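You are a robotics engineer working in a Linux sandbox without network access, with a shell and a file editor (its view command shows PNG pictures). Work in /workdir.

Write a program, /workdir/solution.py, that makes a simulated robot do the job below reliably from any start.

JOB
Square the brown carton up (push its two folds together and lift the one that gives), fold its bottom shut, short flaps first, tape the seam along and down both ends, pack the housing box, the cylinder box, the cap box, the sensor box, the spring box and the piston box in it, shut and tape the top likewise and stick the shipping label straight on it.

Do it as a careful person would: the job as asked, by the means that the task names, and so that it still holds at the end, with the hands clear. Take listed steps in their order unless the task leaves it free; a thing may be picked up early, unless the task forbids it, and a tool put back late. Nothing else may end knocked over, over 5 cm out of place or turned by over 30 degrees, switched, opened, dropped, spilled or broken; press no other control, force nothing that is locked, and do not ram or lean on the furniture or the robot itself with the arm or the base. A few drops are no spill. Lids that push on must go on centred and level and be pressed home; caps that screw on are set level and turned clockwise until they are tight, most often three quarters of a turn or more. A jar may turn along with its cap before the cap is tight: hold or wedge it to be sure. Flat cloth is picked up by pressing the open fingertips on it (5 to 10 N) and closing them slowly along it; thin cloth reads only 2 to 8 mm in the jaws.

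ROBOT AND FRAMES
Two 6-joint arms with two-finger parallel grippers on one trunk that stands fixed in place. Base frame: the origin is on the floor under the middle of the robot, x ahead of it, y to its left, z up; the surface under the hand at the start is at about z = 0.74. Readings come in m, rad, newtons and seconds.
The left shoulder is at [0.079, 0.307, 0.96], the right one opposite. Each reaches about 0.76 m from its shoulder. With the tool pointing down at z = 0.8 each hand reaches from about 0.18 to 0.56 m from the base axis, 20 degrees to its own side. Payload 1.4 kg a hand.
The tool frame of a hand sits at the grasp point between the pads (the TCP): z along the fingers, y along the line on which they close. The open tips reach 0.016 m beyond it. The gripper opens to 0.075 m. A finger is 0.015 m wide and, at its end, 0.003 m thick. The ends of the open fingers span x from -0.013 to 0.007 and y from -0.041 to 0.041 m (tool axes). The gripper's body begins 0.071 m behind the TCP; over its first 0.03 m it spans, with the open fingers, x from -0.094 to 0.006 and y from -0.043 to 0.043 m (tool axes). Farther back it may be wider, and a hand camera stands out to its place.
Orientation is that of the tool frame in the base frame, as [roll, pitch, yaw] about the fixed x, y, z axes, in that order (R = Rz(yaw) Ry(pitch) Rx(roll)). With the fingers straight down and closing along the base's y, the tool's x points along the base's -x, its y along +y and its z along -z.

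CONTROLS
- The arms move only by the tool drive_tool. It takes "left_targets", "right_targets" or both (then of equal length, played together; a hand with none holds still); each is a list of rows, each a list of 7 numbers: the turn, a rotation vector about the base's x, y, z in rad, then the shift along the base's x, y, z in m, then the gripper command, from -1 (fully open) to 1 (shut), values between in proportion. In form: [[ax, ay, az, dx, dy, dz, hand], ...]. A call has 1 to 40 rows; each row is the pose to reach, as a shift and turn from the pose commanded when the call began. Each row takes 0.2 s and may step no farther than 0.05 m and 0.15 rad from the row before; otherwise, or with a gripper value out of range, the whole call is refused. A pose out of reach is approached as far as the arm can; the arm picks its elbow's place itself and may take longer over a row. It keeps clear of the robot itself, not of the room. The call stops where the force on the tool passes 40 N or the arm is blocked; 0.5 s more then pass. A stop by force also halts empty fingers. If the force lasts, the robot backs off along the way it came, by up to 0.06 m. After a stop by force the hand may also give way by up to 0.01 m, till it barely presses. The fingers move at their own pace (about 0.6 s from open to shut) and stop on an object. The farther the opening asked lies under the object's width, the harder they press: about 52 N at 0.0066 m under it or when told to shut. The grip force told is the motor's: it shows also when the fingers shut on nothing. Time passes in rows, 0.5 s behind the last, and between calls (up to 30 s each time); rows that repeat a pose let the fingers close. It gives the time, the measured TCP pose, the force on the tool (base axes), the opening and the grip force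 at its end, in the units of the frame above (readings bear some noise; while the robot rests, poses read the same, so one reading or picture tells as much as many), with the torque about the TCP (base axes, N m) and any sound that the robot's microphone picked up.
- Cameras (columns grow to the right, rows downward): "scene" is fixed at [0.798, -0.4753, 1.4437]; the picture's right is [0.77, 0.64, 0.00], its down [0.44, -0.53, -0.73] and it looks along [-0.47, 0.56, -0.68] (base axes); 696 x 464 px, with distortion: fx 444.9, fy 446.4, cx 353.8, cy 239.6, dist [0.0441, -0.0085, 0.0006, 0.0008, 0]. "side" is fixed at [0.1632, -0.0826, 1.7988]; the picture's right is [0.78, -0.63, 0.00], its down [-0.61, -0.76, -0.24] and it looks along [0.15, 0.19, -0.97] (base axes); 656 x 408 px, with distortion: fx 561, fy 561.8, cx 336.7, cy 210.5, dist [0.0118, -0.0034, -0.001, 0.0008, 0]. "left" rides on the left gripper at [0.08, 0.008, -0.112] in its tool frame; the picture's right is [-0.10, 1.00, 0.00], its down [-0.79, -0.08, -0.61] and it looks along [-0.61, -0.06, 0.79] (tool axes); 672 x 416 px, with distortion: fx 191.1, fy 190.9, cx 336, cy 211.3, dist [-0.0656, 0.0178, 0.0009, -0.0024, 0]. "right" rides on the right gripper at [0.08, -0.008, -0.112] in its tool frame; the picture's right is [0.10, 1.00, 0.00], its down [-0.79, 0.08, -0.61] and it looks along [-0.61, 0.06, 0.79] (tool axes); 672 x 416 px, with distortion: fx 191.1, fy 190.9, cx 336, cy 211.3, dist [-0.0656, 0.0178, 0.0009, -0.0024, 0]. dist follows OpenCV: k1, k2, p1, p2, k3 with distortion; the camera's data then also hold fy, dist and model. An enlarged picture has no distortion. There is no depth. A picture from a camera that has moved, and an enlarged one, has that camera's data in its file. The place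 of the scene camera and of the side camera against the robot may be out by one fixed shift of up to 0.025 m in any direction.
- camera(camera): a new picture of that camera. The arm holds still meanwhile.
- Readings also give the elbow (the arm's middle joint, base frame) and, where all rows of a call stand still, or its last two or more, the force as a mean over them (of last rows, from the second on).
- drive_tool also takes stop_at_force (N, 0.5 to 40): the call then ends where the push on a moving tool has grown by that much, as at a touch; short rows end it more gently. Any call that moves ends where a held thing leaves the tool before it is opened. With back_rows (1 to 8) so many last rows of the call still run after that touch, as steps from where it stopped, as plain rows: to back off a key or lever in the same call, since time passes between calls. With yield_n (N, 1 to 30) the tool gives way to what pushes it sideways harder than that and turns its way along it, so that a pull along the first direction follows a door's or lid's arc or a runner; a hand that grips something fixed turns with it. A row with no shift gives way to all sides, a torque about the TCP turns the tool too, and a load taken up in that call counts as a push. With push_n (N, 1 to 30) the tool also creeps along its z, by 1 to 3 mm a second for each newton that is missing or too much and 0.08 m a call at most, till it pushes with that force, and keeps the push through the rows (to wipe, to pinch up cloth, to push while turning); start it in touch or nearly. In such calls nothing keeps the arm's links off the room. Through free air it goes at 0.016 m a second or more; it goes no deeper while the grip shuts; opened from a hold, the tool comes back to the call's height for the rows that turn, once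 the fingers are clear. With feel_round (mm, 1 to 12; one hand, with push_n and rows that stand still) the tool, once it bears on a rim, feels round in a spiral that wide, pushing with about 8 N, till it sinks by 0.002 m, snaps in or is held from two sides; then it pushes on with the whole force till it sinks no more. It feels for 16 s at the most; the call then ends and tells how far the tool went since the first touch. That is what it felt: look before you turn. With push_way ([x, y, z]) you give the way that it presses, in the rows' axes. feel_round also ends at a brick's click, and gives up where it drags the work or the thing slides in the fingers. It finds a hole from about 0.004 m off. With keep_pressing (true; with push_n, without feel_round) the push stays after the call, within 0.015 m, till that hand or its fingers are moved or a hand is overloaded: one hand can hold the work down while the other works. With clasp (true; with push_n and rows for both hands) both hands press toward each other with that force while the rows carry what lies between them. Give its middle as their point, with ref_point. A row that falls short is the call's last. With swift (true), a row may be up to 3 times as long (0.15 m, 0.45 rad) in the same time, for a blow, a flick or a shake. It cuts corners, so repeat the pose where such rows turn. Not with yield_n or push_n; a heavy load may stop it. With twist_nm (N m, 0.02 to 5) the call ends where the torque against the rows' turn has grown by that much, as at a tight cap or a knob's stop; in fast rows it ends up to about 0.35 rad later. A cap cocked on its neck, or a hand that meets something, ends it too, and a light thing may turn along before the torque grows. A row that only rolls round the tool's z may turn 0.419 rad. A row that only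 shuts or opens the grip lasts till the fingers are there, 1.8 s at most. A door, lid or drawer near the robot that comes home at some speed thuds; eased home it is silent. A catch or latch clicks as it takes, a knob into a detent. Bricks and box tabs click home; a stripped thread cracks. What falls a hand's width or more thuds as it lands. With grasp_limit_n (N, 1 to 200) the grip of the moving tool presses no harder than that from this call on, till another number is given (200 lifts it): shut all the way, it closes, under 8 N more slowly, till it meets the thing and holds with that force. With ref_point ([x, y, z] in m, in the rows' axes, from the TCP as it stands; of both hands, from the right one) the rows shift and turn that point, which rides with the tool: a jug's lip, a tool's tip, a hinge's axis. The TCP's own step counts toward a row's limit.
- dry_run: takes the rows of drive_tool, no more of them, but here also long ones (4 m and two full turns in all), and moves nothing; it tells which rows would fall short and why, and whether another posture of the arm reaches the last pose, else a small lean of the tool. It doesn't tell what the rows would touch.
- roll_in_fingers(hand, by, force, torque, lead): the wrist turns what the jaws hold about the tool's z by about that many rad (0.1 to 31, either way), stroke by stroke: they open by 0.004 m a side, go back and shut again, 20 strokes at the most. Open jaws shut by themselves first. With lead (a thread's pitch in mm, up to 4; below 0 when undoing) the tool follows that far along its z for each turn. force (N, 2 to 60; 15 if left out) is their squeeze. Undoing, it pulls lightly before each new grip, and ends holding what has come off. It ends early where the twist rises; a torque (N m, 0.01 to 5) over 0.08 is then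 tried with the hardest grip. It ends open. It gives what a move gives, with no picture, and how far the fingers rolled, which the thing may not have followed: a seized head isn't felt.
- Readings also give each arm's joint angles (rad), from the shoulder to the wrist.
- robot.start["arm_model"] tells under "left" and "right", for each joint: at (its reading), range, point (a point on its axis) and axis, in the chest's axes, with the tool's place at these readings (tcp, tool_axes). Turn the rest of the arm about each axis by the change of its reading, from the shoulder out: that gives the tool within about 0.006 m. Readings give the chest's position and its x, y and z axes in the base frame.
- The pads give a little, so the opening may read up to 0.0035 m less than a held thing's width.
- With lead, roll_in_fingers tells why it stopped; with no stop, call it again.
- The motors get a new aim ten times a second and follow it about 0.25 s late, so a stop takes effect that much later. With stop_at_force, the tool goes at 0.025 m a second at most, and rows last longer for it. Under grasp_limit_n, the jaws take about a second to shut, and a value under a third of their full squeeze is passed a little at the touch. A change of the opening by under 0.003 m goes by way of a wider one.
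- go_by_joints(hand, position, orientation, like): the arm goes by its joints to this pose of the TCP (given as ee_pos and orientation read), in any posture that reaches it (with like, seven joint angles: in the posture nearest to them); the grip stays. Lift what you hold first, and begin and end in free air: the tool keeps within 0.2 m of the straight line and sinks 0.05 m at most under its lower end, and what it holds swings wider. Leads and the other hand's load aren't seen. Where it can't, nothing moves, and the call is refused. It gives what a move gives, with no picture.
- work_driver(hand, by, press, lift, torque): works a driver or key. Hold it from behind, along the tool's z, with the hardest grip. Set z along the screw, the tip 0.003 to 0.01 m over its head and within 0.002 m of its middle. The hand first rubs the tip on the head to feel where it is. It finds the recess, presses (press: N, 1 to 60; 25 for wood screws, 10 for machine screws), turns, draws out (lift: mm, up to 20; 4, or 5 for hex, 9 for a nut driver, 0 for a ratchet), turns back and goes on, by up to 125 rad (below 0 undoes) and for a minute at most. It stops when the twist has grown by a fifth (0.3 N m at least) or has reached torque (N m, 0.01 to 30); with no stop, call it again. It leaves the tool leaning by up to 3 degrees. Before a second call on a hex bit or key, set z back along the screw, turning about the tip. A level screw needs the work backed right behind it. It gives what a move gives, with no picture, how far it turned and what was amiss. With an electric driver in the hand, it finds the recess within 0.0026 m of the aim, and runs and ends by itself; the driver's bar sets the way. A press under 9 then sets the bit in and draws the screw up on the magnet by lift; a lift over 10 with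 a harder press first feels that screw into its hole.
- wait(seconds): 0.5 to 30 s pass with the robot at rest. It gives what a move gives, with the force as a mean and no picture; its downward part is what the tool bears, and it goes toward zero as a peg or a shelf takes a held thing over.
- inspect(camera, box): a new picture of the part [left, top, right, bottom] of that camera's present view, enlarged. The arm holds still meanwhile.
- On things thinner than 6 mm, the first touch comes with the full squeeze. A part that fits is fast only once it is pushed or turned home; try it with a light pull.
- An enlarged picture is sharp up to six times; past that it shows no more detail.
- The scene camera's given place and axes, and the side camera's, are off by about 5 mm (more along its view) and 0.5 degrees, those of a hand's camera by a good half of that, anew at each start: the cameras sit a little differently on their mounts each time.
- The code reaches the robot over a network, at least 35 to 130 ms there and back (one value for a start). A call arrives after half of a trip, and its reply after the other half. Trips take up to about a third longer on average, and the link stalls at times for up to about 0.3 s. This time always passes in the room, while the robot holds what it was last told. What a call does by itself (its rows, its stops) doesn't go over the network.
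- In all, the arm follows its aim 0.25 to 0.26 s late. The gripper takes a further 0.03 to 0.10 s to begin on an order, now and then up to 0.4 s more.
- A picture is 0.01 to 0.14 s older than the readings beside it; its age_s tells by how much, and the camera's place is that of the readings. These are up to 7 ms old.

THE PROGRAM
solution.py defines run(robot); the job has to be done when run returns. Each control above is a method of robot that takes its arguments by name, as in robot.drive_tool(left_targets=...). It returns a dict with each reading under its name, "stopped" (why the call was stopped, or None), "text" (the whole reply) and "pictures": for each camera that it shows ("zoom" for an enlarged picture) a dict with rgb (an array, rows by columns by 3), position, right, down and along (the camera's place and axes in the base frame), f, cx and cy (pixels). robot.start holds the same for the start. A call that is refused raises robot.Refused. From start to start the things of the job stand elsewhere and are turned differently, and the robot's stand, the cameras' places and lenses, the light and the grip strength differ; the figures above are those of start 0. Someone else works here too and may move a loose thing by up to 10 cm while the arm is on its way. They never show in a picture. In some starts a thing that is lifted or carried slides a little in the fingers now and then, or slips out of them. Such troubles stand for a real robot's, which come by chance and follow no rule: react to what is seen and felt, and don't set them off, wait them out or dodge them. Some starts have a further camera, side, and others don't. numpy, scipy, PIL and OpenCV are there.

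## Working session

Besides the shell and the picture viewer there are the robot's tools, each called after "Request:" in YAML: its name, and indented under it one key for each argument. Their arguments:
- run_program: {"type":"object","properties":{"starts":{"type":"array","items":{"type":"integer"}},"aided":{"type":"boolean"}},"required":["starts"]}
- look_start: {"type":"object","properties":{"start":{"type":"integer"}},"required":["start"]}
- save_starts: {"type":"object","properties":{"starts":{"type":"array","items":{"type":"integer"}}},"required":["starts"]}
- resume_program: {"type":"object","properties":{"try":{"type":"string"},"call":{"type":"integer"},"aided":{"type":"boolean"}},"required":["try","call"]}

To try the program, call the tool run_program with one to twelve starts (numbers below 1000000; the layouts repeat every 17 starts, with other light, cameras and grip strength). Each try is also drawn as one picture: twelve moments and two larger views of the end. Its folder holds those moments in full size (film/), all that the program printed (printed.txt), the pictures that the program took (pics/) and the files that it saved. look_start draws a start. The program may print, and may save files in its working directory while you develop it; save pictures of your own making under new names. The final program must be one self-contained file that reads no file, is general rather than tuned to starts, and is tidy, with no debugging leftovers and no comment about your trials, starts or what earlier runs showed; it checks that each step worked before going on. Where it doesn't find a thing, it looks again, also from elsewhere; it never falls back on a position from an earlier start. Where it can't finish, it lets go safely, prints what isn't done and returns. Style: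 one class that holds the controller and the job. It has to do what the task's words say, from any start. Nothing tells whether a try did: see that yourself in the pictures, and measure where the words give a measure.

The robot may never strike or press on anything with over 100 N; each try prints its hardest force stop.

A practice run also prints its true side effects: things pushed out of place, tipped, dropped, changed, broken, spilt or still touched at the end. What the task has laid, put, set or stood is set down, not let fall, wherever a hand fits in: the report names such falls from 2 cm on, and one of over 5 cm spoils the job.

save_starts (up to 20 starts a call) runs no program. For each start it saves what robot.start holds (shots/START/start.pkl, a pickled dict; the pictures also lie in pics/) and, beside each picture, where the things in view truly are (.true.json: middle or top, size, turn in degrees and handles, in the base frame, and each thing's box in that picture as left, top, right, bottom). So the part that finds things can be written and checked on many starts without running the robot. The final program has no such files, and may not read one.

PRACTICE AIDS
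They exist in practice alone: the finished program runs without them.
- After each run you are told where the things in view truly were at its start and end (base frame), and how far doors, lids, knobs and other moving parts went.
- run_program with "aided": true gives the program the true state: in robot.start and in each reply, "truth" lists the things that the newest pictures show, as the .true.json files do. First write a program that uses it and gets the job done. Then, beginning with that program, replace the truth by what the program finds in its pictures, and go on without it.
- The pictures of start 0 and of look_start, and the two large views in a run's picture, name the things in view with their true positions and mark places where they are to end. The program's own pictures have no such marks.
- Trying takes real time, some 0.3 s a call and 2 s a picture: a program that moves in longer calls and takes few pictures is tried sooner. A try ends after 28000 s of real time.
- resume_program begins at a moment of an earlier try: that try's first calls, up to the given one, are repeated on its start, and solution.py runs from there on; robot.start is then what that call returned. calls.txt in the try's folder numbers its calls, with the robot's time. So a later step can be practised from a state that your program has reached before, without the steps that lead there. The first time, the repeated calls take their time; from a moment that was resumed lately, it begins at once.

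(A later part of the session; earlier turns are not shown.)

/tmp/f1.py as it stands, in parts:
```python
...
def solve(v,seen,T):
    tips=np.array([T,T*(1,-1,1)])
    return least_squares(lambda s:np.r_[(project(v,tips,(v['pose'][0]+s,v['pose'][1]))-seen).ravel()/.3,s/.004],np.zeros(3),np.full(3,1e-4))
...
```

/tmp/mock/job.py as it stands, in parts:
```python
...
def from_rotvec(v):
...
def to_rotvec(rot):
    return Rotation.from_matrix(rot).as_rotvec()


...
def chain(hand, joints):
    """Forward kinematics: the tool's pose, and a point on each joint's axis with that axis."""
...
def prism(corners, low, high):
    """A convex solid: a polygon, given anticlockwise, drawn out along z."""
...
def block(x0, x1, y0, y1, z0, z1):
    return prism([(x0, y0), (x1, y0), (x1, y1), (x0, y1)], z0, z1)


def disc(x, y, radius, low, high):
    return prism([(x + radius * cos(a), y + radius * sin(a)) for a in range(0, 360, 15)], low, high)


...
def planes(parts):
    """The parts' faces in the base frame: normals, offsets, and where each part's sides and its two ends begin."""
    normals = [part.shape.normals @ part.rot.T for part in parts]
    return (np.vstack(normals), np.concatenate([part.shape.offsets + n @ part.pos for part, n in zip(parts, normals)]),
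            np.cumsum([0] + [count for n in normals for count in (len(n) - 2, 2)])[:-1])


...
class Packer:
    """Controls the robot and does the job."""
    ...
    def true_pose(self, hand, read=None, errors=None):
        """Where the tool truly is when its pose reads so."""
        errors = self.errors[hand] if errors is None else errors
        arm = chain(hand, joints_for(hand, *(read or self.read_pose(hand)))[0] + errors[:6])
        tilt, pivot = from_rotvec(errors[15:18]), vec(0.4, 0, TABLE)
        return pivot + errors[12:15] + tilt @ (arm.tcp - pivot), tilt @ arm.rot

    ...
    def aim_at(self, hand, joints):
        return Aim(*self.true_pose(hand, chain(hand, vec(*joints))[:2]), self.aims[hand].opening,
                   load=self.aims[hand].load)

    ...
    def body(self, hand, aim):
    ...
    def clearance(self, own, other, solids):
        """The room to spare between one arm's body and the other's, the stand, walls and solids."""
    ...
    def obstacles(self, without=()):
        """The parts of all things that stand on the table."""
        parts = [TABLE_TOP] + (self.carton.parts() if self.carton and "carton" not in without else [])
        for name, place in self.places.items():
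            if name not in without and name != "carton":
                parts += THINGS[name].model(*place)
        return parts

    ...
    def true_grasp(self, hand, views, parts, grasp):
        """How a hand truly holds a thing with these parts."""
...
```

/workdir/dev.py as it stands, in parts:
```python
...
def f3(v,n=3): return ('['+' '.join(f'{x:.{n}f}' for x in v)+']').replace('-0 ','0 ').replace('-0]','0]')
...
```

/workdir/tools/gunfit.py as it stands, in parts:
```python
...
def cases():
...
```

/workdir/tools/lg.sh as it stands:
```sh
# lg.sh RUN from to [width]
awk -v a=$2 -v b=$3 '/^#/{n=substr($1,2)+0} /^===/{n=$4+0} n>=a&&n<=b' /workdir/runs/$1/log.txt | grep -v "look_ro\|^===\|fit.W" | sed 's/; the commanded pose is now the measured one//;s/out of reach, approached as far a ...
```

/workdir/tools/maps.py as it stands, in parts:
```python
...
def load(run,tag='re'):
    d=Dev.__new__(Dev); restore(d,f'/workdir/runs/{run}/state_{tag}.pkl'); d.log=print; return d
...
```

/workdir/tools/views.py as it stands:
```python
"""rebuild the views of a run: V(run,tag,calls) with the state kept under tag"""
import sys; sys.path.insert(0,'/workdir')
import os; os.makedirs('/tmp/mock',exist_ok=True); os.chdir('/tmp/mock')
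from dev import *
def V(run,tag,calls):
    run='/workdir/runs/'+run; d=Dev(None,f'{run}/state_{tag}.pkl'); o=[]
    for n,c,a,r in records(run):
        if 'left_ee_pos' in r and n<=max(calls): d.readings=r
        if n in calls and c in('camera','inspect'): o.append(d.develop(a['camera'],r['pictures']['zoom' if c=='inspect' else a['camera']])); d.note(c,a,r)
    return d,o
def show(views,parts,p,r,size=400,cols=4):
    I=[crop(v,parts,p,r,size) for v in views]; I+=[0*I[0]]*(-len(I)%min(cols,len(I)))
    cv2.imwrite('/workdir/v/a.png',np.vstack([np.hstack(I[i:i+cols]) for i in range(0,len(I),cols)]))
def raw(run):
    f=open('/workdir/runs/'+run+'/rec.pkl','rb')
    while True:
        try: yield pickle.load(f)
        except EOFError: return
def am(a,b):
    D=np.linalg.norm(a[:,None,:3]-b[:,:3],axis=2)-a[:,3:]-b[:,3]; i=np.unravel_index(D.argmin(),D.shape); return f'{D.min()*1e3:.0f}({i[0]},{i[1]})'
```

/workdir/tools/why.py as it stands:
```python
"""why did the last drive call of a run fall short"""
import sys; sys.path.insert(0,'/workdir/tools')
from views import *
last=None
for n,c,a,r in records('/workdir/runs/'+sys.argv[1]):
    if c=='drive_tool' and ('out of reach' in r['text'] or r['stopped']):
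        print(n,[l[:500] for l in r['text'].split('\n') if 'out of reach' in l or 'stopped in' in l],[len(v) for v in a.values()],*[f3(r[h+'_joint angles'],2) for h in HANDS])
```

View /workdir/v/a.png

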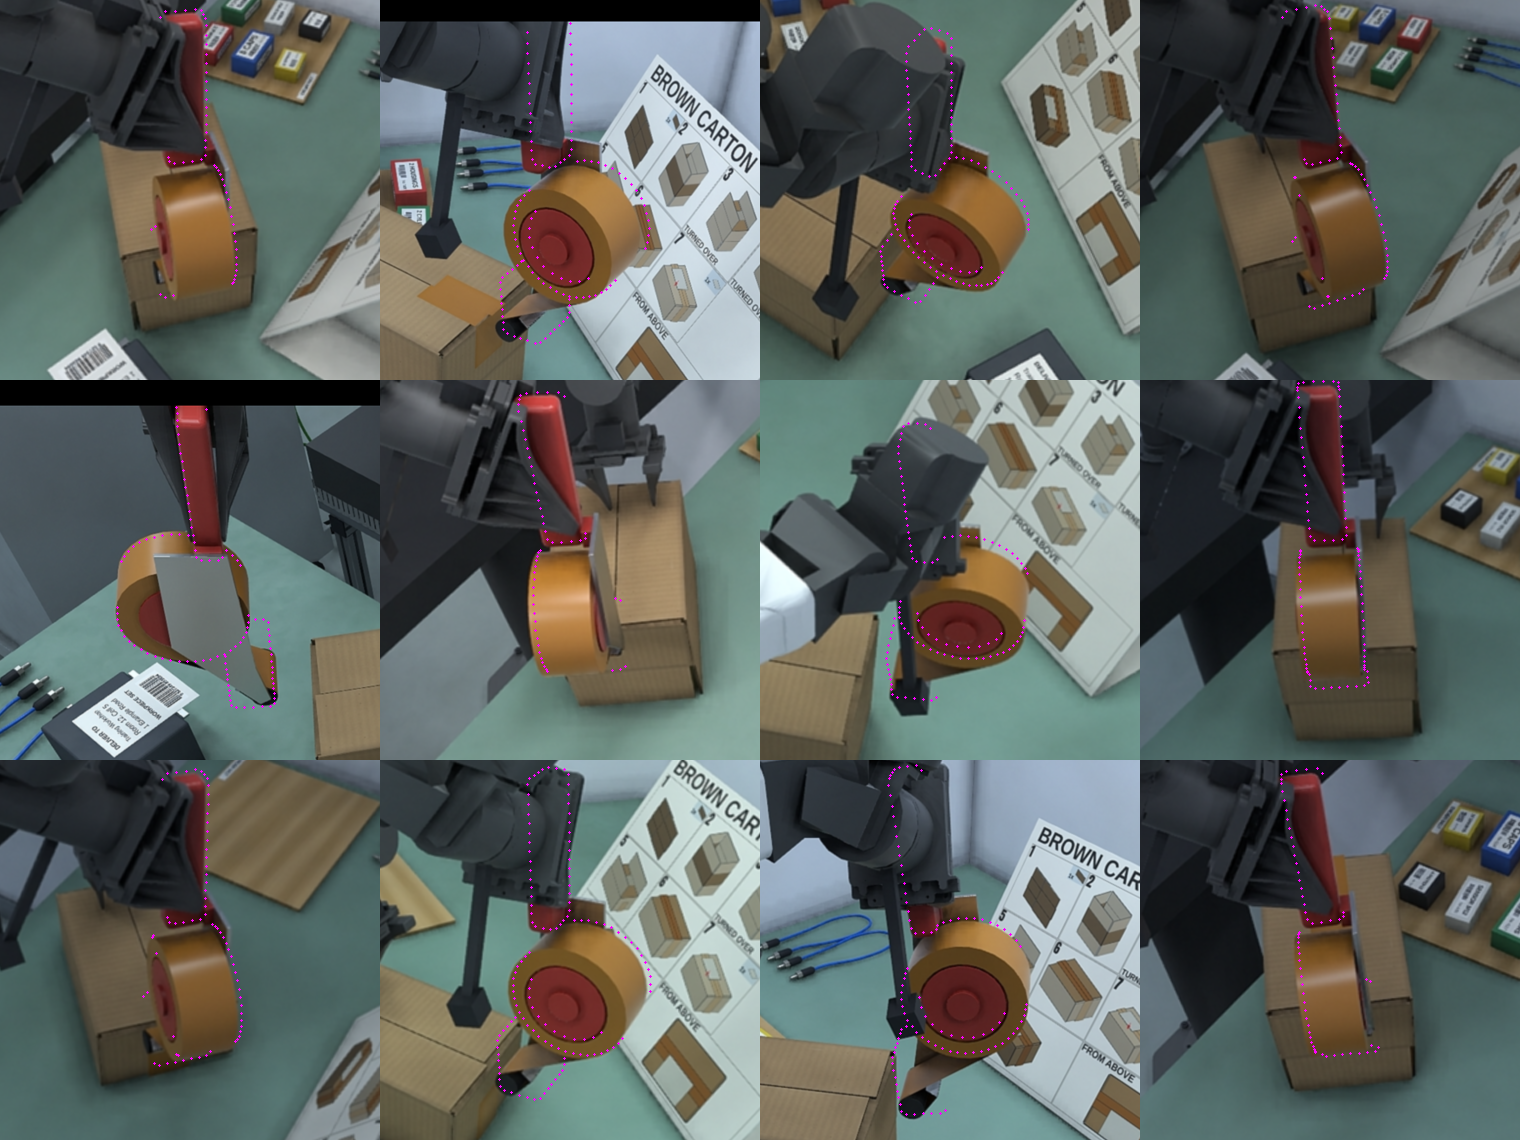

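```bash
cd /workdir; cat > /tmp/g3.py <<'E'
import sys; sys.path.insert(0,'/workdir/tools')
from gunfit import *
CS=list(cases())
names='rx ry R lo hi hubR hubz hx0 hx1 hy0 hy1 hz0 hz1'.split()
S=vec(.035,.0095,.053,-.022,.026,.036,.027,-.15,-.025,-.0285,-.0065,-.015,.015)
def shape(s): return [(block(*s[7:13]),'red'),(disc(*s[:5]),'tape'),(disc(s[0],s[1],s[5],0,max(s[6],s[4]+.0004)),'red')]
for it in range(3):
    Hs,bs=np.diag(np.full(13,1/.004**2)),np.zeros(13); sh=[]
    for c in CS:
      for vs,sp in ((c['vs'][:-1],[.0015]*3+[.015]*3),(c['vs'][-1:],[.004]*3+[.03]*3)):
        for v in vs: v['free']=np.ones_like(v['free'])
        m=lambda x:[Part(q,c['pos']+x[:3],from_rotvec(x[3:6])@c['rot'],col) for q,col in shape(x[6:])]
        x,cov,share=fit(vs,m,np.r_[np.zeros(6),S],sp+[.0015]*13,(.01,.006,.004))
        H=np.linalg.inv(cov[6:,6:]); Hs+=H-np.eye(13)/.0015**2; bs+=H@(x[6:]-S); sh.append(share)
    S=S+np.linalg.solve(Hs,bs); print(dict(zip(names,np.round(S*1e3,1).tolist())),f3(sh,2))
E
time python3 /tmp/g3.py
```

```text
{'rx': 35.0, 'ry': 9.5, 'R': 53.0, 'lo': -22.0, 'hi': 26.0, 'hubR': 36.0, 'hubz': 27.0, 'hx0': -150.0, 'hx1': -25.0, 'hy0': -28.5, 'hy1': -6.5, 'hz0': -15.0, 'hz1': 15.0} [0.48 0.58 0.57 0.62 0.58 0.62 0.37 0.59 0.41 0.58 0.52 0.59 0.69 0.62 0.58 0.65 0.63 0.62 0.33 0.60 0.26 0.61 0.31 0.61 0.44 0.59 0.47 0.59 0.54 0.59 0.53 0.64 0.56 0.68 0.59 0.58 0.65 0.67 0.56 0.56 0.51 0.64 0.54 0.57 0.52 0.59]
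{'rx': 35.0, 'ry': 9.5, 'R': 53.0, 'lo': -22.0, 'hi': 26.0, 'hubR': 36.0, 'hubz': 27.0, 'hx0': -150.0, 'hx1': -25.0, 'hy0': -28.5, 'hy1': -6.5, 'hz0': -15.0, 'hz1': 15.0} [0.48 0.58 0.57 0.62 0.58 0.62 0.37 0.59 0.41 0.58 0.52 0.59 0.69 0.62 0.58 0.65 0.63 0.62 0.33 0.60 0.26 0.61 0.31 0.61 0.44 0.59 0.47 0.59 0.54 0.59 0.53 0.64 0.56 0.68 0.59 0.58 0.65 0.67 0.56 0.56 0.51 0.64 0.54 0.57 0.52 0.59]
{'rx': 35.0, 'ry': 9.5, 'R': 53.0, 'lo': -22.0, 'hi': 26.0, 'hubR': 36.0, 'hubz': 27.0, 'hx0': -150.0, 'hx1': -25.0, 'hy0': -28.5, 'hy1': -6.5, 'hz0': -15.0, 'hz1': 15.0} [0.48 0.58 0.57 0.62 0.58 0.62 0.37 0.59 0.41 0.58 0.52 0.59 0.69 0.62 0.58 0.65 0.63 0.62 0.33 0.60 0.26 0.61 0.31 0.61 0.44 0.59 0.47 0.59 0.54 0.59 0.53 0.64 0.56 0.68 0.59 0.58 0.65 0.67 0.56 0.56 0.51 0.64 0.54 0.57 0.52 0.59]
real	0m9.670s
user	0m9.153s
sys	0m0.519s
```

```bash
cd /workdir; cat > /tmp/g3.py <<'E'
import sys; sys.path.insert(0,'/workdir/tools')
from gunfit import *
CS=list(cases())
names='rx ry R lo hi hubR hubz hx0 hx1 hy0 hy1 hz0 hz1'.split()
S=vec(.035,.0095,.053,-.022,.026,.036,.027,-.15,-.025,-.0285,-.0065,-.015,.015)
def shape(s): return [(block(*s[7:13]),'red'),(disc(*s[:5]),'tape'),(disc(s[0],s[1],s[5],0,max(s[6],s[4]+.0004)),'red')]
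def bb(s): return [s[7:13].reshape(3,2),np.array([[s[0]-s[2],s[0]+s[2]],[s[1]-s[2],s[1]+s[2]],s[3:5]]),np.array([[s[0]-s[5],s[0]+s[5]],[s[1]-s[5],s[1]+s[5]],[0,s[6]]])]
for it in range(5):
    Hs,bs=np.diag(np.full(13,1/.004**2)),np.zeros(13); sh=[]; X_=[]
    for c in CS:
      for vs,sp in ((c['vs'][:-1],[.002]*3+[.015]*3),(c['vs'][-1:],[.004]*3+[.03]*3)):
        for v in vs: v['free']=np.ones_like(v['free'])
        def m(x):
            R=from_rotvec(x[3:6])@c['rot']; o=[]
            for (q,col),a,b in zip(shape(S),bb(S),bb(x[6:])):
                k=np.diff(b)[:,0]/np.diff(a)[:,0]; o.append(Part(q,c['pos']+x[:3]+R@(b[:,0]-k*a[:,0]),R*k,col))
            return o
        x,cov,share=fit(vs,m,np.r_[np.zeros(6),S],sp+[.0015]*13,(.01,.006,.004))
        H=np.linalg.inv(cov[6:,6:]); Hs+=H-np.eye(13)/.0015**2; bs+=H@(x[6:]-S); sh.append(share); X_.append(np.r_[x[:3]@c['rot']*1e3,np.degrees(x[3:6]@c['rot'])])
    S=S+np.linalg.solve(Hs,bs)
    if it>2: print(dict(zip(names,np.round(S*1e3,1).tolist())),np.mean(sh)); print(f3(np.mean(X_[::2],0),1),f3(np.std(X_[::2],0),1),f3(np.mean(X_[1::2],0),1),f3(np.std(X_[1::2],0),1))
E
time python3 /tmp/g3.py
```

```text
{'rx': 36.7, 'ry': 9.9, 'R': 53.8, 'lo': -20.1, 'hi': 27.0, 'hubR': 35.8, 'hubz': 27.5, 'hx0': -149.5, 'hx1': -22.8, 'hy0': -27.4, 'hy1': -5.9, 'hz0': -11.6, 'hz1': 18.0} 0.5637673850541152
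[0.4 0.1 0.6 0.2 -0.0 -0.2] [1.1 1.7 1.8 0.2 0.4 0.4] [-1.6 -0.7 -2.5 -0.4 0.4 -0.0] [1.1 1.2 0.9 0.3 0.1 0.4]
{'rx': 36.7, 'ry': 9.9, 'R': 53.8, 'lo': -20.0, 'hi': 27.0, 'hubR': 35.9, 'hubz': 27.4, 'hx0': -149.8, 'hx1': -22.9, 'hy0': -27.4, 'hy1': -5.8, 'hz0': -11.7, 'hz1': 18.0} 0.5624049252862181
[0.3 0.1 0.7 0.1 -0.0 -0.3] [1.2 1.7 1.8 0.2 0.4 0.4] [-1.6 -0.7 -2.5 -0.4 0.4 -0.0] [1.1 1.2 0.9 0.3 0.1 0.4]
real	0m14.643s
user	0m14.227s
sys	0m0.416s
```

```bash
cd /workdir; cat > /tmp/g4.py <<'E'
import sys; sys.path.insert(0,'/workdir/tools')
from gunfit import *
CS=list(cases())
def G(col): return [(block(-0.15,-0.023,-0.0275,-0.006,-0.012,0.018),'red'),(disc(0.0365,0.01,0.0537,-0.02,0.027),col),(disc(0.0365,0.01,0.036,0,0.0275),'red'),(prism([(-.02,-.03),(.15,-.06),(.15,-.04),(.06,.04),(-.02,.04)],-.029,-.025),'')]
def run(c,col,unmask,mode,nfix=2):
    pos,rot=c['nom']; piv=pos+rot@GUN_GRASP[0]
    def m(x):
        R=rot@from_rotvec(x[3:]); return [Part(q,piv+rot@x[:3]-R@GUN_GRASP[0],R,k) for q,k in G(col)]
    vs=[{**v,'free':np.ones_like(v['free'])} if unmask else v for v in c['vs']]; fx=vs[:-1][:nfix]
    sp=vec(.008,.001,.004,.015,.06,.015); he=vec(.003,.003,.003,.02,.02,.02); x=np.zeros(6); sh=0
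    if mode=='all': x,_,sh=fit(fx+vs[-1:],m,x,sp)
    if mode=='fix': x,_,sh=fit(fx,m,x,np.hypot(sp,he))
    if mode in('hand','two'): x,cov,sh=fit(vs[-1:],m,x,sp)
    if mode=='two': x,cov,sh=fit(fx,m,x,cov+np.diag(he**2),(.012,.007,.004))
    P=m(x)[0]; q=P.pos+P.rot@ROLLER
    return (c['C']@(q-c['pos']-c['rot']@ROLLER))[1]*1e3,((c['C']@(q-pos-rot@ROLLER))[1]-c['need'])*1e3,sh
for a in [('card',0,'none'),('card',0,'all'),('tape',0,'all'),('card',0,'hand'),('tape',0,'hand'),('tape',1,'hand'),('tape',0,'fix'),('tape',1,'fix'),('card',0,'two'),('tape',0,'two'),('tape',1,'two'),('tape',0,'two',1),('tape',1,'two',1)]:
    E=np.array([run(c,*a) for c in CS]); print(a,'now',f3([E[:,0].mean(),E[:,0].std()],1),'need',f3([E[:,1].mean(),E[:,1].std()],1),f'share {E[:,2].min():.2f}',f3(E[:,1],0))
print([c['name'] for c in CS])
E
time python3 /tmp/g4.py
```

```text
('card', 0, 'none') now [6.1 5.3] need [4.1 4.9] share 0.00 [10 3 3 14 6 7 -4 8 1 4 7 9 -2 -3 2 4 2 8 7 4 8 4 -7]
('card', 0, 'all') now [1.8 7.0] need [-0.2 6.9] share 0.47 [7 -8 -8 3 -7 -7 7 -2 8 7 3 6 -8 -9 7 6 6 -1 -4 8 3 -12 -9]
('tape', 0, 'all') now [1.2 6.0] need [-0.9 5.9] share 0.64 [4 -9 -8 2 -6 -7 7 -1 8 7 2 4 -7 -10 3 1 1 -3 -4 8 1 -9 -7]
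('card', 0, 'hand') now [8.5 1.4] need [6.5 1.2] share 0.78 [8 7 7 7 7 8 7 9 6 7 6 6 5 5 8 7 5 6 6 7 3 6 7]
('tape', 0, 'hand') now [8.5 1.3] need [6.4 1.2] share 0.81 [7 7 7 6 7 8 7 9 6 7 6 6 5 5 8 7 5 6 6 7 3 5 7]
('tape', 1, 'hand') now [8.9 1.4] need [6.9 1.2] share 0.56 [8 7 7 7 8 9 7 9 6 8 6 6 6 6 8 7 5 7 6 8 4 6 7]
('tape', 0, 'fix') now [0.6 4.7] need [-1.4 4.7] share 0.50 [6 -8 -8 2 -2 -1 1 -1 2 4 -1 3 -7 -7 3 0 -4 -2 -5 9 -8 -4 -4]
('tape', 1, 'fix') now [0.1 4.5] need [-1.9 4.7] share 0.25 [1 -8 -8 5 -2 -3 1 0 -4 9 -2 -1 -6 -5 -2 -1 -3 -2 -3 10 -6 -7 -6]
('card', 0, 'two') now [2.3 5.0] need [0.2 5.0] share 0.22 [11 -5 -5 4 -2 -2 4 -1 2 6 0 3 -5 -6 6 4 2 0 -4 10 -4 -6 -6]
('tape', 0, 'two') now [1.8 4.3] need [-0.2 4.3] share 0.56 [7 -6 -5 4 -3 -1 4 -1 4 6 0 3 -5 -5 4 1 -1 -2 -3 9 -5 -4 -4]
('tape', 1, 'two') now [1.2 4.2] need [-0.8 4.3] share 0.32 [3 -6 -5 5 -2 -2 3 0 -3 9 2 0 -4 -5 0 0 -2 -2 -3 10 -5 -5 -6]
('tape', 0, 'two', 1) now [1.7 3.8] need [-0.4 3.7] share 0.59 [3 -6 -5 2 -3 -4 4 -1 6 5 0 3 -5 -5 0 0 0 0 -2 8 -4 -2 0]
('tape', 1, 'two', 1) now [1.4 4.4] need [-0.6 4.4] share 0.45 [-2 -6 -5 2 -3 -3 3 0 7 9 -2 0 -4 -5 -1 -3 -2 0 -2 12 -4 -3 -2]
['2/101', '2/106', '2/106', '2/85', '2/88', '2/88', '2/95', '2/95', '2/97', '2/98', '4/103', '4/103', '4/107', '4/107', '4/108', '4/108', '4/108', '4/111', '4/111', '4/115', '4/117', '4/126', '4/126']
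real	0m18.751s
user	0m18.264s
sys	0m0.487s
```

```bash
cd /workdir; cat > /tmp/g5.py <<'E'
import sys; sys.path.insert(0,'/workdir/tools')
from gunfit import *
CS=list(cases())
NEW=[(block(-0.15,-0.023,-0.0275,-0.006,-0.012,0.018),'red'),(disc(0.0365,0.01,0.0537,-0.02,0.027),'card'),(disc(0.0365,0.01,0.036,0,0.0275),'red'),GUN[3]]
for nm,G,sl in(('old all',GUN,slice(None)),('old hand',GUN,slice(-1,None)),('new hand',NEW,slice(-1,None))):
    E=[];X_=[]
    for c in CS:
        d=c['d']; g=Packer.true_grasp(d,'right',c['vs'][sl],[Part(q,ZERO,np.eye(3),k) for q,k in G],GUN_GRASP); p,R=d.true_pose('right'); A=R@g[1].T
        E.append(c['rot'].T@(p+A@(ROLLER-g[0])-c['pos']-c['rot']@ROLLER)*1e3); X_.append(np.r_[(g[0]-GUN_GRASP[0])*1e3,np.degrees(to_rotvec(g[1]@GUN_GRASP[1].T))])
    print(nm,f3(np.mean(E,0),1),f3(np.std(E,0),1),f3(np.mean(X_,0),1),f3(np.std(X_,0),1))
E
python3 /tmp/g5.py; sh tools/lg.sh 094_start126 236 275 190; python3 tools/why.py 094_start126 | tail -8 | cut -c1-330
```

```text
old all [-0.2 -0.3 2.7] [1.6 1.6 7.0] [-3.5 0.3 -1.8 -0.3 2.2 0.2] [2.4 0.5 3.4 0.4 2.4 0.4]
old hand [-1.3 -0.3 -2.6] [1.4 1.4 1.2] [-2.3 0.4 -1.1 -0.0 0.7 0.2] [2.0 0.3 0.9 0.1 1.3 0.2]
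new hand [-2.6 -1.0 -8.4] [1.4 1.4 1.3] [-1.2 0.5 1.1 0.0 -0.4 0.4] [2.0 0.3 1.1 0.1 1.1 0.2]
#236 approac RF[-6 1 -4] op21.9 gun[481 -556 823 -107 4]
   grasp [-7 1 10] [0 -6 1]
#240 put_gun R op21.9 gun[484 -552 839 -106 2]
#241 put_gun Re[2 -8 24]F[4 0 -2] gun[473 -569 769 -88 0] !! stopped in row 8 (right hand): the held thing left the tool
FAIL recover RuntimeError('stopped in row 8 (right hand): the held thing left the tool') recover:2130 put_gun_back:2036 move:1336 drive:46
#242 let_go L R 
   fit4 0.68 [405 -117 -45] c88 [81 86 90 87] err[1 -2 0 0]
   fit4 0.63 [406 -117 -45] c88 [86 58 89 68] err[1 -2 0 0]
#267 let_go L R  !! right hand (row 1: joint 4 at its end (1 is at the shoulder); short by 0.047 m and 0.14 rad)
FAIL recover RuntimeError('the right hand cannot reach where it should') recover:2128 let_go:2124 move:1336 drive:46
#268 let_go L R  !! right hand (row 1: joint 4 at its end (1 is at the shoulder); short by 0.047 m and 0.14 rad)
FAIL recover RuntimeError('the right hand cannot reach where it should') recover:2128 let_go:2124 move:1336 drive:46
#269 let_go L R  !! right hand (row 1: joint 4 at its end (1 is at the shoulder); short by 0.049 m and 0.14 rad)
FAIL recover RuntimeError('the right hand cannot reach where it should') recover:2128 let_go:2124 move:1336 drive:46
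#270 let_go L R  !! right hand (row 1: joint 4 at its end (1 is at the shoulder); short by 0.048 m and 0.14 rad)
FAIL let_go RuntimeError('the right hand cannot reach where it should') let_go:2124 move:1336 drive:46 drive1:49
STOPPEDTraceback (most recent call last):
  File "/workdir/tools/why.py", line 7, in <module>
    print(n,[l[:500] for l in r['text'].split('\n') if 'out of reach' in l or 'stopped in' in l],[len(v) for v in a.values()],*[f3(r[h+'_joint angles'],2) for h in HANDS])
                                                                                                  ~~~^^^
TypeError: object of type 'int' has no len()
```

```bash
cd /workdir; sed -i 's/\[len(v) for v in a.values()\]/[len(v) for v in a.values() if isinstance(v,list)]/' tools/why.py; python3 tools/why.py 094_start126 | tail -8 | cut -c1-330; grep -n "^#24[2-9]\|^#2[56]\|FAIL\|===" runs/094_start126/log.txt | tail -22 | cut -c1-260; cat src/g_survey.py | head -70; cat tools/ed.py
```

```text
241 ['stopped in row 8 (right hand): the held thing left the tool; the commanded pose is now the measured one'] [15] [-0.25 -0.10 0.00 1.90 1.35 1.57 -0.25] [-0.16 0.96 0.00 1.43 0.72 2.27 -1.37]
266 ['right hand out of reach, approached as far as the arm can: row 7 (row 7: joint 4 at its end (1 is at the shoulder); short by 0.036 m and 0.105 rad)'] [40] [-0.25 -0.11 0.00 1.91 1.34 1.57 -0.25] [0.51 -0.78 0.00 1.21 1.53 1.04 1.04]
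267 ['right hand out of reach, approached as far as the arm can: row 1 (row 1: joint 4 at its end (1 is at the shoulder); short by 0.047 m and 0.14 rad)'] [5, 5] [-0.25 -0.11 0.00 1.91 1.34 1.57 -0.25] [0.53 -0.78 0.00 1.21 1.53 1.06 1.04]
268 ['right hand out of reach, approached as far as the arm can: row 1 (row 1: joint 4 at its end (1 is at the shoulder); short by 0.047 m and 0.14 rad)'] [5, 5] [-0.26 -0.12 0.00 1.91 1.34 1.57 -0.26] [0.54 -0.79 0.00 1.21 1.52 1.07 1.05]
269 ['right hand out of reach, approached as far as the arm can: row 1 (row 1: joint 4 at its end (1 is at the shoulder); short by 0.049 m and 0.14 rad)'] [6, 6] [-0.26 -0.12 0.00 1.92 1.34 1.57 -0.26] [0.57 -0.79 0.00 1.21 1.52 1.09 1.07]
270 ['right hand out of reach, approached as far as the arm can: row 1 (row 1: joint 4 at its end (1 is at the shoulder); short by 0.048 m and 0.14 rad)'] [6, 6] [-0.26 -0.12 0.00 1.92 1.34 1.57 -0.26] [0.58 -0.79 0.00 1.21 1.52 1.10 1.07]
160:#253 look_ro R 
161:#255 look_ro R 
162:#257 look_ro R 
163:#259 look_ro R 
164:#260 look_ro R 
165:#262 look_ro RF[-4 -1 -4] 
166:#263 look_ro Re[15 15 41]F[3 2 7] 
167:#265 look_ro R carton[362 -176 861 -42 90]
168:#266 look_ro Re[-207 -6 249]  !! right hand out of reach, approached as far as the arm can: row 7 (row 7: joint 4 at its end (1 is at the shoulder); short by 0.036 m and 0.105 rad)
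169:FAIL seal-bottom RuntimeError('the right hand cannot reach where it should') seal:1980 locate:1923 look_round:1669 travel:1476
170:=== fail266 call 266 t=878 real=906 cpu=113
171:#267 let_go L R  !! right hand out of reach, approached as far as the arm can: row 1 (row 1: joint 4 at its end (1 is at the shoulder); short by 0.047 m and 0.14 rad)
172:FAIL recover RuntimeError('the right hand cannot reach where it should') recover:2128 let_go:2124 move:1336 drive:46
173:=== fail267 call 267 t=879 real=907 cpu=113
174:#268 let_go L R  !! right hand out of reach, approached as far as the arm can: row 1 (row 1: joint 4 at its end (1 is at the shoulder); short by 0.047 m and 0.14 rad)
175:FAIL recover RuntimeError('the right hand cannot reach where it should') recover:2128 let_go:2124 move:1336 drive:46
176:=== fail268 call 268 t=880 real=907 cpu=113
177:#269 let_go L R  !! right hand out of reach, approached as far as the arm can: row 1 (row 1: joint 4 at its end (1 is at the shoulder); short by 0.049 m and 0.14 rad)
178:FAIL recover RuntimeError('the right hand cannot reach where it should') recover:2128 let_go:2124 move:1336 drive:46
179:=== fail269 call 269 t=880 real=908 cpu=113
181:FAIL let_go RuntimeError('the right hand cannot reach where it should') let_go:2124 move:1336 drive:46 drive1:49
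182:=== fail270 call 270 t=881 real=908 cpu=113
    # ------------------------------------------------------------ survey

    def survey(self):
        """Finds the things, and from many views of them the errors of the arms and cameras."""
        for camera, picture in self.cameras.items():
            self.develop(camera, picture)
        self.carton, self.places = None, {}
        views = self.look_round(OVER_MIDDLE + OVER_SIDE)
        for hand in HANDS:
            self.find_mount(hand, [view for view in views if view["camera"] == hand])
        for middle in patches(mosaic(views, "card", 0.01), 0.24, self.haunt("carton"), 1):
            found = (self.find("carton", [view], np.linalg.norm(FLOOR - middle, axis=2) < 0.3, 0.72)[0]
                     for view in best_views(views, vec(*middle, TABLE), 0.22, 8))
            self.places.update(islice((("carton", place) for place in found if place is not None), 1))
        if not self.places:
            raise RuntimeError("the flat carton was not found")
        self.calibrate(views)
        for swing in (None, -0.7, -1.2, 0.3):
            if swing and len(self.places) < len(SOUGHT):
                self.map_table(views)
                views += self.look_round([(swing, 0.1, 1.6, 1.3, 1.57, 0)])
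            for name in SOUGHT:
                if name not in self.places and (place := self.find(name, views, self.haunt(name))[0]) is not None:
                    self.places[name] = place
        if len(self.places) < len(SOUGHT):
            raise RuntimeError("not found: " + ", ".join(name for name in SOUGHT if name not in self.places))
        self.calibrate(views)
        self.map_table(views)
        self.done.add("survey")

    def look_round(self, postures):
        """Views from the fixed cameras, and from the idle hands in those of the postures that have room."""
        views, idle = [], [hand for hand in HANDS if not self.busy(hand)]
        self.park(*idle[:-1])
        for hand in reversed(idle):
            for posture in postures:
                aim, other = self.aim_at(hand, posture), self.body(OTHER[hand], self.aims[OTHER[hand]])
                if self.clearance(self.body(hand, aim), other, planes(self.obstacles())) > -0.01:
                    self.travel(hand, aim._replace(opening=WIDE))
                    views.append(self.look(hand))
            self.park(hand)
        return views + [self.look(camera) for camera in self.cameras if camera not in HANDS]

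    def find_mount(self, hand, views):
        """Sets the place of a hand's camera by the last 60 pixels of each open finger, dark in all its views."""
        view, errors = views[0], self.errors[hand]
        grey = np.median([each["rgb"].mean(2) for each in views], 0)
        pos, rot = self.true_pose(hand, view["read"])
        tips = pos + np.array([FINGERTIP, FINGERTIP * (1, -1, 1)]) @ rot.T
        seen = []
        for pixel in project(view, tips):
            patch = cv2.resize(cv2.getRectSubPix(grey, (41, 41), pixel.tolist()), None, fx=8, fy=8)
            blobs = cv2.connectedComponents(np.uint8(patch < np.percentile(patch, (2, 60)).mean()))[1]
            topmost = np.argwhere(blobs == blobs.flat[patch.argmin()])[:60 * 8 ** 2]
            seen.append(pixel + (topmost.mean(0)[::-1] + 0.5) / 8 - 20.5)

        def residuals(shift):
            pose = self.camera_pose(view, np.r_[errors[:6], shift, errors[9:]])
            return np.r_[(project(view, tips, pose) - seen).ravel() / 0.3, shift / 0.004]

        errors[6:9] = least_squares(residuals, np.zeros(3), np.full(3, 1e-4))

    def calibrate(self, views):
        """Takes in one view after another, refining the cameras' errors and the things' places together."""
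        doubts = {**{name: ARM_DOUBT if name in HANDS else CAMERA_DOUBT for name in self.errors},
                  **{name: PLACE_DOUBT for name in self.places}, "view": VIEW_DOUBT}
        ends = np.cumsum([len(doubt) for doubt in doubts.values()])
        slots = {name: slice(end - len(doubts[name]), end) for name, end in zip(doubts, ends)}
        state = np.concatenate([*self.errors.values(), *self.places.values(), np.zeros(6)])
        prior = np.diag(np.concatenate(list(doubts.values())) ** 2)
def sub(f,a,b):
    f='/workdir/'+(f if f.endswith('.py') else [x for x in __import__('glob').glob('src/*.py',root_dir='/workdir') if f in x][0]); s=open(f).read(); assert s.count(a)==1,(f,a,s.count(a)); open(f,'w').write(s.replace(a,b))
def cut(f,a,b,new=''):
    """replace from a up to (not including) b; b=None: to the end"""
    f='/workdir/'+(f if f.endswith('.py') else [x for x in __import__('glob').glob('src/*.py',root_dir='/workdir') if f in x][0]); s=open(f).read(); assert s.count(a)==1,(f,a,s.count(a)); i=s.index(a); j=s.index(b,i+1) if b else len(s); open(f,'w').write(s[:i]+new+s[j:]); return s[i:j]
```

```bash
cd /workdir; sed -n 1,105p src/b_arm.py; grep -n "OVER_MIDDLE\|OVER_SIDE\|PARKED =" -A1 src/d_aims.py
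```

```text
# ---------------------------------------------------------------- the arms

SIDE = {"left": -1, "right": 1}
OTHER = {"left": "right", "right": "left"}
SHOULDER = {"left": vec(0.06, 0.3, 0.96), "right": vec(0.06, -0.3, 0.96)}
JOINT_RANGE = np.array([[-2.583, 3.019], [-1.536, 2.059], [0.035, 3.054],
                        [-1.536, 1.536], [0.035, 3.107], [-2.059, 2.059]])
JOINT_STIFFNESS = vec(80, 80, 80, 10, 10, 10)
JOINT_GIVE, TOOL_GIVE = 0.3, 0.115
JOINT_DRAG = vec(2.3, 6.3, 5.3, 3.5, 3.9, 4.0) / 1000
JOINT_LEVER = vec(0.4, 0.4, 0.35, 0.3, 0.3, 0.3)
UPPER_ARM, FOREARM, ELBOW_OFFSET, WRIST = 0.264, 0.245, 0.06, 0.074
WRIST_TO_TCP = vec(0.0441, 0, 0.1663)
TIP = vec(0, 0, 0.016)
CORNER = vec(0.007, 0, 0.016)
EYE = vec(0.08, 0, -0.112)
WIDE = 0.075
FINGERTIP = vec(0.004, 0.0399, 0.0124)

Chain = namedtuple("Chain", "tcp rot points axes")


def chain(hand, joints):
    """Forward kinematics: the tool's pose, and a point on each joint's axis with that axis."""
    side = SIDE[hand]
    out = vec(np.cos(joints[0]), side * np.sin(joints[0]), 0)
    across = vec(-out[1], out[0], 0)
    upper, fore, wrist = (np.sin(a) * out + np.cos(a) * Z for a in np.cumsum(joints[1:4]))
    shoulder = SHOULDER[hand] + 0.02 * out
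    elbow = shoulder + UPPER_ARM * upper
    pitch = elbow + ELBOW_OFFSET * cross(fore, across) + FOREARM * fore
    yaw = pitch + WRIST * wrist
    under = cross(across, wrist)
    z = np.sin(joints[4]) * wrist + side * np.cos(joints[4]) * across
    x = np.cos(joints[5]) * under + side * np.sin(joints[5]) * cross(z, under)
    rot = np.column_stack([x, cross(z, x), z])
    return Chain(yaw + rot @ WRIST_TO_TCP, rot,
                 np.array([SHOULDER[hand], shoulder, elbow, pitch, yaw, yaw]),
                 np.array([side * Z, across, across, across, side * under, side * z]))


def joint_room(joints):
    return min((joints - JOINT_RANGE[:, 0]).min(), (JOINT_RANGE[:, 1] - joints).min())


def joints_for(hand, pos, rot):
    """Inverse kinematics: the joint angles, and their room to the nearest limit in radians."""
    side = SIDE[hand]
    wrist = pos - rot @ WRIST_TO_TCP - SHOULDER[hand]
    swing = np.arctan2(wrist[1], wrist[0])
    out = vec(np.cos(swing), np.sin(swing), 0)
    z = rot[:, 2]
    lateral = np.arcsin(np.clip(z[1] * out[0] - z[0] * out[1], -1, 1))
    pitch = np.arctan2(-z[2], z @ out)
    pitch += 2 * np.pi * (pitch < -1.5)
    ahead = np.hypot(wrist[0], wrist[1]) - 0.02 - WRIST * np.cos(pitch)
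    up = wrist[2] + WRIST * np.sin(pitch)
    fore, span = np.hypot(FOREARM, ELBOW_OFFSET), np.hypot(ahead, up)
    bend = np.arccos(np.clip((span ** 2 - UPPER_ARM ** 2 - fore ** 2) / (2 * UPPER_ARM * fore), -1, 1))
    lift = np.arctan2(ahead, up) - np.arctan2(fore * np.sin(bend), UPPER_ARM + fore * np.cos(bend))
    elbow = bend + np.arctan2(ELBOW_OFFSET, FOREARM)
    under = -np.sin(pitch) * out - np.cos(pitch) * Z
    roll = np.arctan2(cross(under, rot[:, 0]) @ z, under @ rot[:, 0])
    joints = vec(side * swing, lift, elbow, pitch - lift - elbow + np.pi / 2,
                 np.pi / 2 - side * lateral, side * roll)
    return joints, min(joint_room(joints), 8 * (UPPER_ARM + fore - span))


@lru_cache(None)
def hand_balls(opening):
    """The hand as balls (x, y, z, radius) in the tool frame; the last four are its camera."""
    balls = []
    for side in (1, -1):
        for x, z, r in ((0.003, 0.012, 0.004), (-0.005, 0.012, 0.004), (0.002, 0.001, 0.006),
                        (-0.013, 0.002, 0.006), (0, -0.013, 0.008), (-0.024, -0.011, 0.008),
                        (-0.003, -0.031, 0.011), (-0.022, -0.03, 0.011), (-0.04, -0.028, 0.01),
                        (-0.005, -0.056, 0.014), (-0.03, -0.055, 0.014), (-0.055, -0.05, 0.014),
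                        (-0.079, -0.058, 0.014)):
            balls.append((x, side * (opening / 2 + r - 0.002), z, r))
        balls += [(x, side * 0.026, -0.084, 0.018) for x in (-0.01, -0.033, -0.056, -0.079)]
    balls += [(-0.01, 0, -0.084, 0.018), (-0.079, 0, -0.088, 0.018)]
    balls += [(-0.044, 0, z, 0.034) for z in (-0.11, -0.138, -0.166)]
    balls += [(0.005, 0, -0.122, 0.01), (0.03, 0, -0.122, 0.01), (0.055, 0, -0.122, 0.01), (0.086, 0, -0.12, 0.019)]
    return np.array(balls)


def placed(balls, pos, rot):
    return np.column_stack([balls[:, :3] @ rot.T + pos, balls[:, 3]])


def link_balls(arm):
    """Upper arm, forearm and wrist as balls in the base frame; the last two are a motor that juts out."""
    _, shoulder, elbow, pitch, yaw, _ = arm.points
    fore = from_rotvec(arm.axes[1] * np.arctan2(ELBOW_OFFSET, FOREARM)) @ unit(pitch - elbow)
    shares, motor = np.arange(9)[:, None] / 8, cross(unit(yaw - pitch), arm.axes[3])
    centres = np.vstack([shoulder + shares * (elbow - shoulder), pitch - (1 - shares) * FOREARM * fore,
                         (pitch + yaw) / 2, yaw, yaw + 0.035 * motor, yaw + 0.07 * motor])
    return np.column_stack([centres, np.full(len(centres), 0.035)])


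def apart(balls, others):
    return (cdist(balls[:, :3], others[:, :3]) - balls[:, 3:] - others[:, 3]).min()


113:PARKED = vec(-0.25, -0.1, 1.9, 1.34, 1.57, -0.25)
114:OVER_MIDDLE = [(0.9, 0.45, 1.3, 1.3, 1.57, 0.9), (1.0, 0.5, 1.4, 1.3, 2.2, 0.3), (0.8, 0.5, 1.3, 1.2, 1.7, -1.5),
115-               (-0.2, -0.4, 2.7, 0.0, 0.8, -0.7), (0.5, 0.2, 2.3, -0.2, 0.9, 1.0), (-0.1, 0.4, 2.0, 1.2, 1.1, 0.8)]
116:OVER_SIDE = [(-0.25, 0.0, 1.75, 1.35, 1.57, 0.1), (-0.2, -0.1, 1.9, 1.3, 1.7, 1.7), (0.1, -0.2, 2.5, 0.5, 2.3, -1.0)]
117-
```

```bash
cd /workdir; cat > /tmp/g6.py <<'E'
import sys; sys.path.insert(0,'/workdir/tools')
from views import *
from maps import load
d=load('094_start126','fail266'); print(d.carton,{k:f3(v) for k,v in d.places.items() if k in('label','gun')})
for n,c,a,r in raw('094_start126'):
    if 243<n<267 and c not in('camera','inspect'): print(n,c[:5],[(k[0],len(v)) for k,v in a.items() if 'targ' in k],f3(r['right_ee_pos']),f3(r['right_joint angles'],2),f3(r['right_force'],0),[f3(np.r_[t['centre'][:2],t['yaw']]) for t in r.get('truth') or [] if t['name']=='brown carton'])
for p in OVER_MIDDLE+OVER_SIDE:
    b=d.body('right',d.aim_at('right',p)); print(p,f3(chain('right',vec(*p)).tcp),f"low {min(b.hand[:,2]-b.hand[:,3]):.3f} clr {d.clearance(b,None,planes(d.obstacles())):.3f}")
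E
python3 /tmp/g6.py
```

```text
Carton(site=array([  0.40543477,  -0.11658055, -44.8512097 ]), corner=np.float64(88.03180695136597), upper=array([80.77241485, 85.52738187, 89.97263538, 86.73723284]), lower=0, lying=False) {'label': '[0.628 -0.507 18.313]'}
244 drive [('r', 33)] [0.256 -0.360 0.989] [-0.24 -0.09 0.00 1.88 1.36 1.58 -0.24] [2 -1 0] ['[0.368 -0.163 -45.000]']
245 go_by [] [0.252 -0.360 0.986] [-0.25 -0.10 0.00 1.90 1.35 1.57 -0.24] [1 0 0] ['[0.368 -0.163 -45.000]']
246 drive [('l', 29)] [0.252 -0.360 0.986] [-0.25 -0.10 0.00 1.90 1.35 1.57 -0.24] [1 0 0] ['[0.368 -0.163 -45.000]']
247 drive [('r', 18)] [0.348 -0.318 1.010] [-0.54 0.22 0.00 1.76 1.32 0.71 0.24] [-4 2 -2] ['[0.368 -0.163 -45.000]']
252 drive [('l', 29)] [0.348 -0.319 1.010] [-0.55 0.22 0.00 1.76 1.32 0.71 0.24] [-1 1 -1] ['[0.368 -0.163 -45.000]']
253 drive [('r', 33)] [0.270 0.022 0.971] [0.90 0.45 0.00 1.30 1.30 1.57 0.91] [3 4 2] ['[0.368 -0.163 -45.000]']
255 drive [('r', 13)] [0.320 -0.058 0.958] [1.00 0.50 0.00 1.39 1.31 2.20 0.30] [0 0 0] ['[0.368 -0.163 -45.000]']
257 drive [('r', 29)] [0.406 -0.037 0.963] [0.80 0.50 0.00 1.30 1.20 1.70 -1.50] [2 1 1] ['[0.368 -0.163 -45.000]']
259 drive [('r', 40)] [0.464 -0.216 1.012] [0.10 -0.15 0.00 2.19 0.12 1.10 -0.99] [4 -1 4] ['[0.368 -0.163 -45.000]']
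260 drive [('r', 18)] [0.349 -0.262 0.918] [-0.20 -0.40 0.00 2.70 0.01 0.80 -0.71] [-2 2 0] ['[0.368 -0.163 -45.000]']
262 drive [('r', 40)] [0.380 -0.041 1.236] [0.47 -0.33 0.00 1.96 -0.14 1.16 0.55] [-4 -1 -4] ['[0.368 -0.163 -45.000]']
263 drive [('r', 28)] [0.348 0.015 0.962] [0.50 0.16 0.00 2.27 -0.30 0.86 1.01] [3 2 7] ['[0.368 -0.163 -45.000]']
265 drive [('r', 40)] [0.105 -0.141 1.306] [0.44 -0.78 0.00 1.41 1.22 0.97 1.01] [1 0 -1] ['[0.362 -0.176 -42.000]']
266 drive [('r', 40)] [0.051 -0.171 1.301] [0.51 -0.78 0.00 1.21 1.53 1.04 1.04] [0 2 -3] ['[0.362 -0.176 -42.000]']
(0.9, 0.45, 1.3, 1.3, 1.57, 0.9) [0.270 0.020 0.971] low 0.952 clr 0.043
(1.0, 0.5, 1.4, 1.3, 2.2, 0.3) [0.319 -0.058 0.956] low 0.920 clr 0.010
(0.8, 0.5, 1.3, 1.2, 1.7, -1.5) [0.405 -0.038 0.963] low 0.937 clr 0.024
(-0.2, -0.4, 2.7, 0.0, 0.8, -0.7) [0.350 -0.261 0.918] low 0.872 clr 0.053
(0.5, 0.2, 2.3, -0.2, 0.9, 1.0) [0.336 0.001 0.920] low 0.862 clr -0.010
(-0.1, 0.4, 2.0, 1.2, 1.1, 0.8) [0.282 -0.218 0.890] low 0.875 clr 0.038
(-0.25, 0.0, 1.75, 1.35, 1.57, 0.1) [0.292 -0.354 0.997] low 0.980 clr 0.109
(-0.2, -0.1, 1.9, 1.3, 1.7, 1.7) [0.321 -0.330 0.981] low 0.959 clr 0.114
(0.1, -0.2, 2.5, 0.5, 2.3, -1.0) [0.299 -0.415 0.929] low 0.885 clr 0.073
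```

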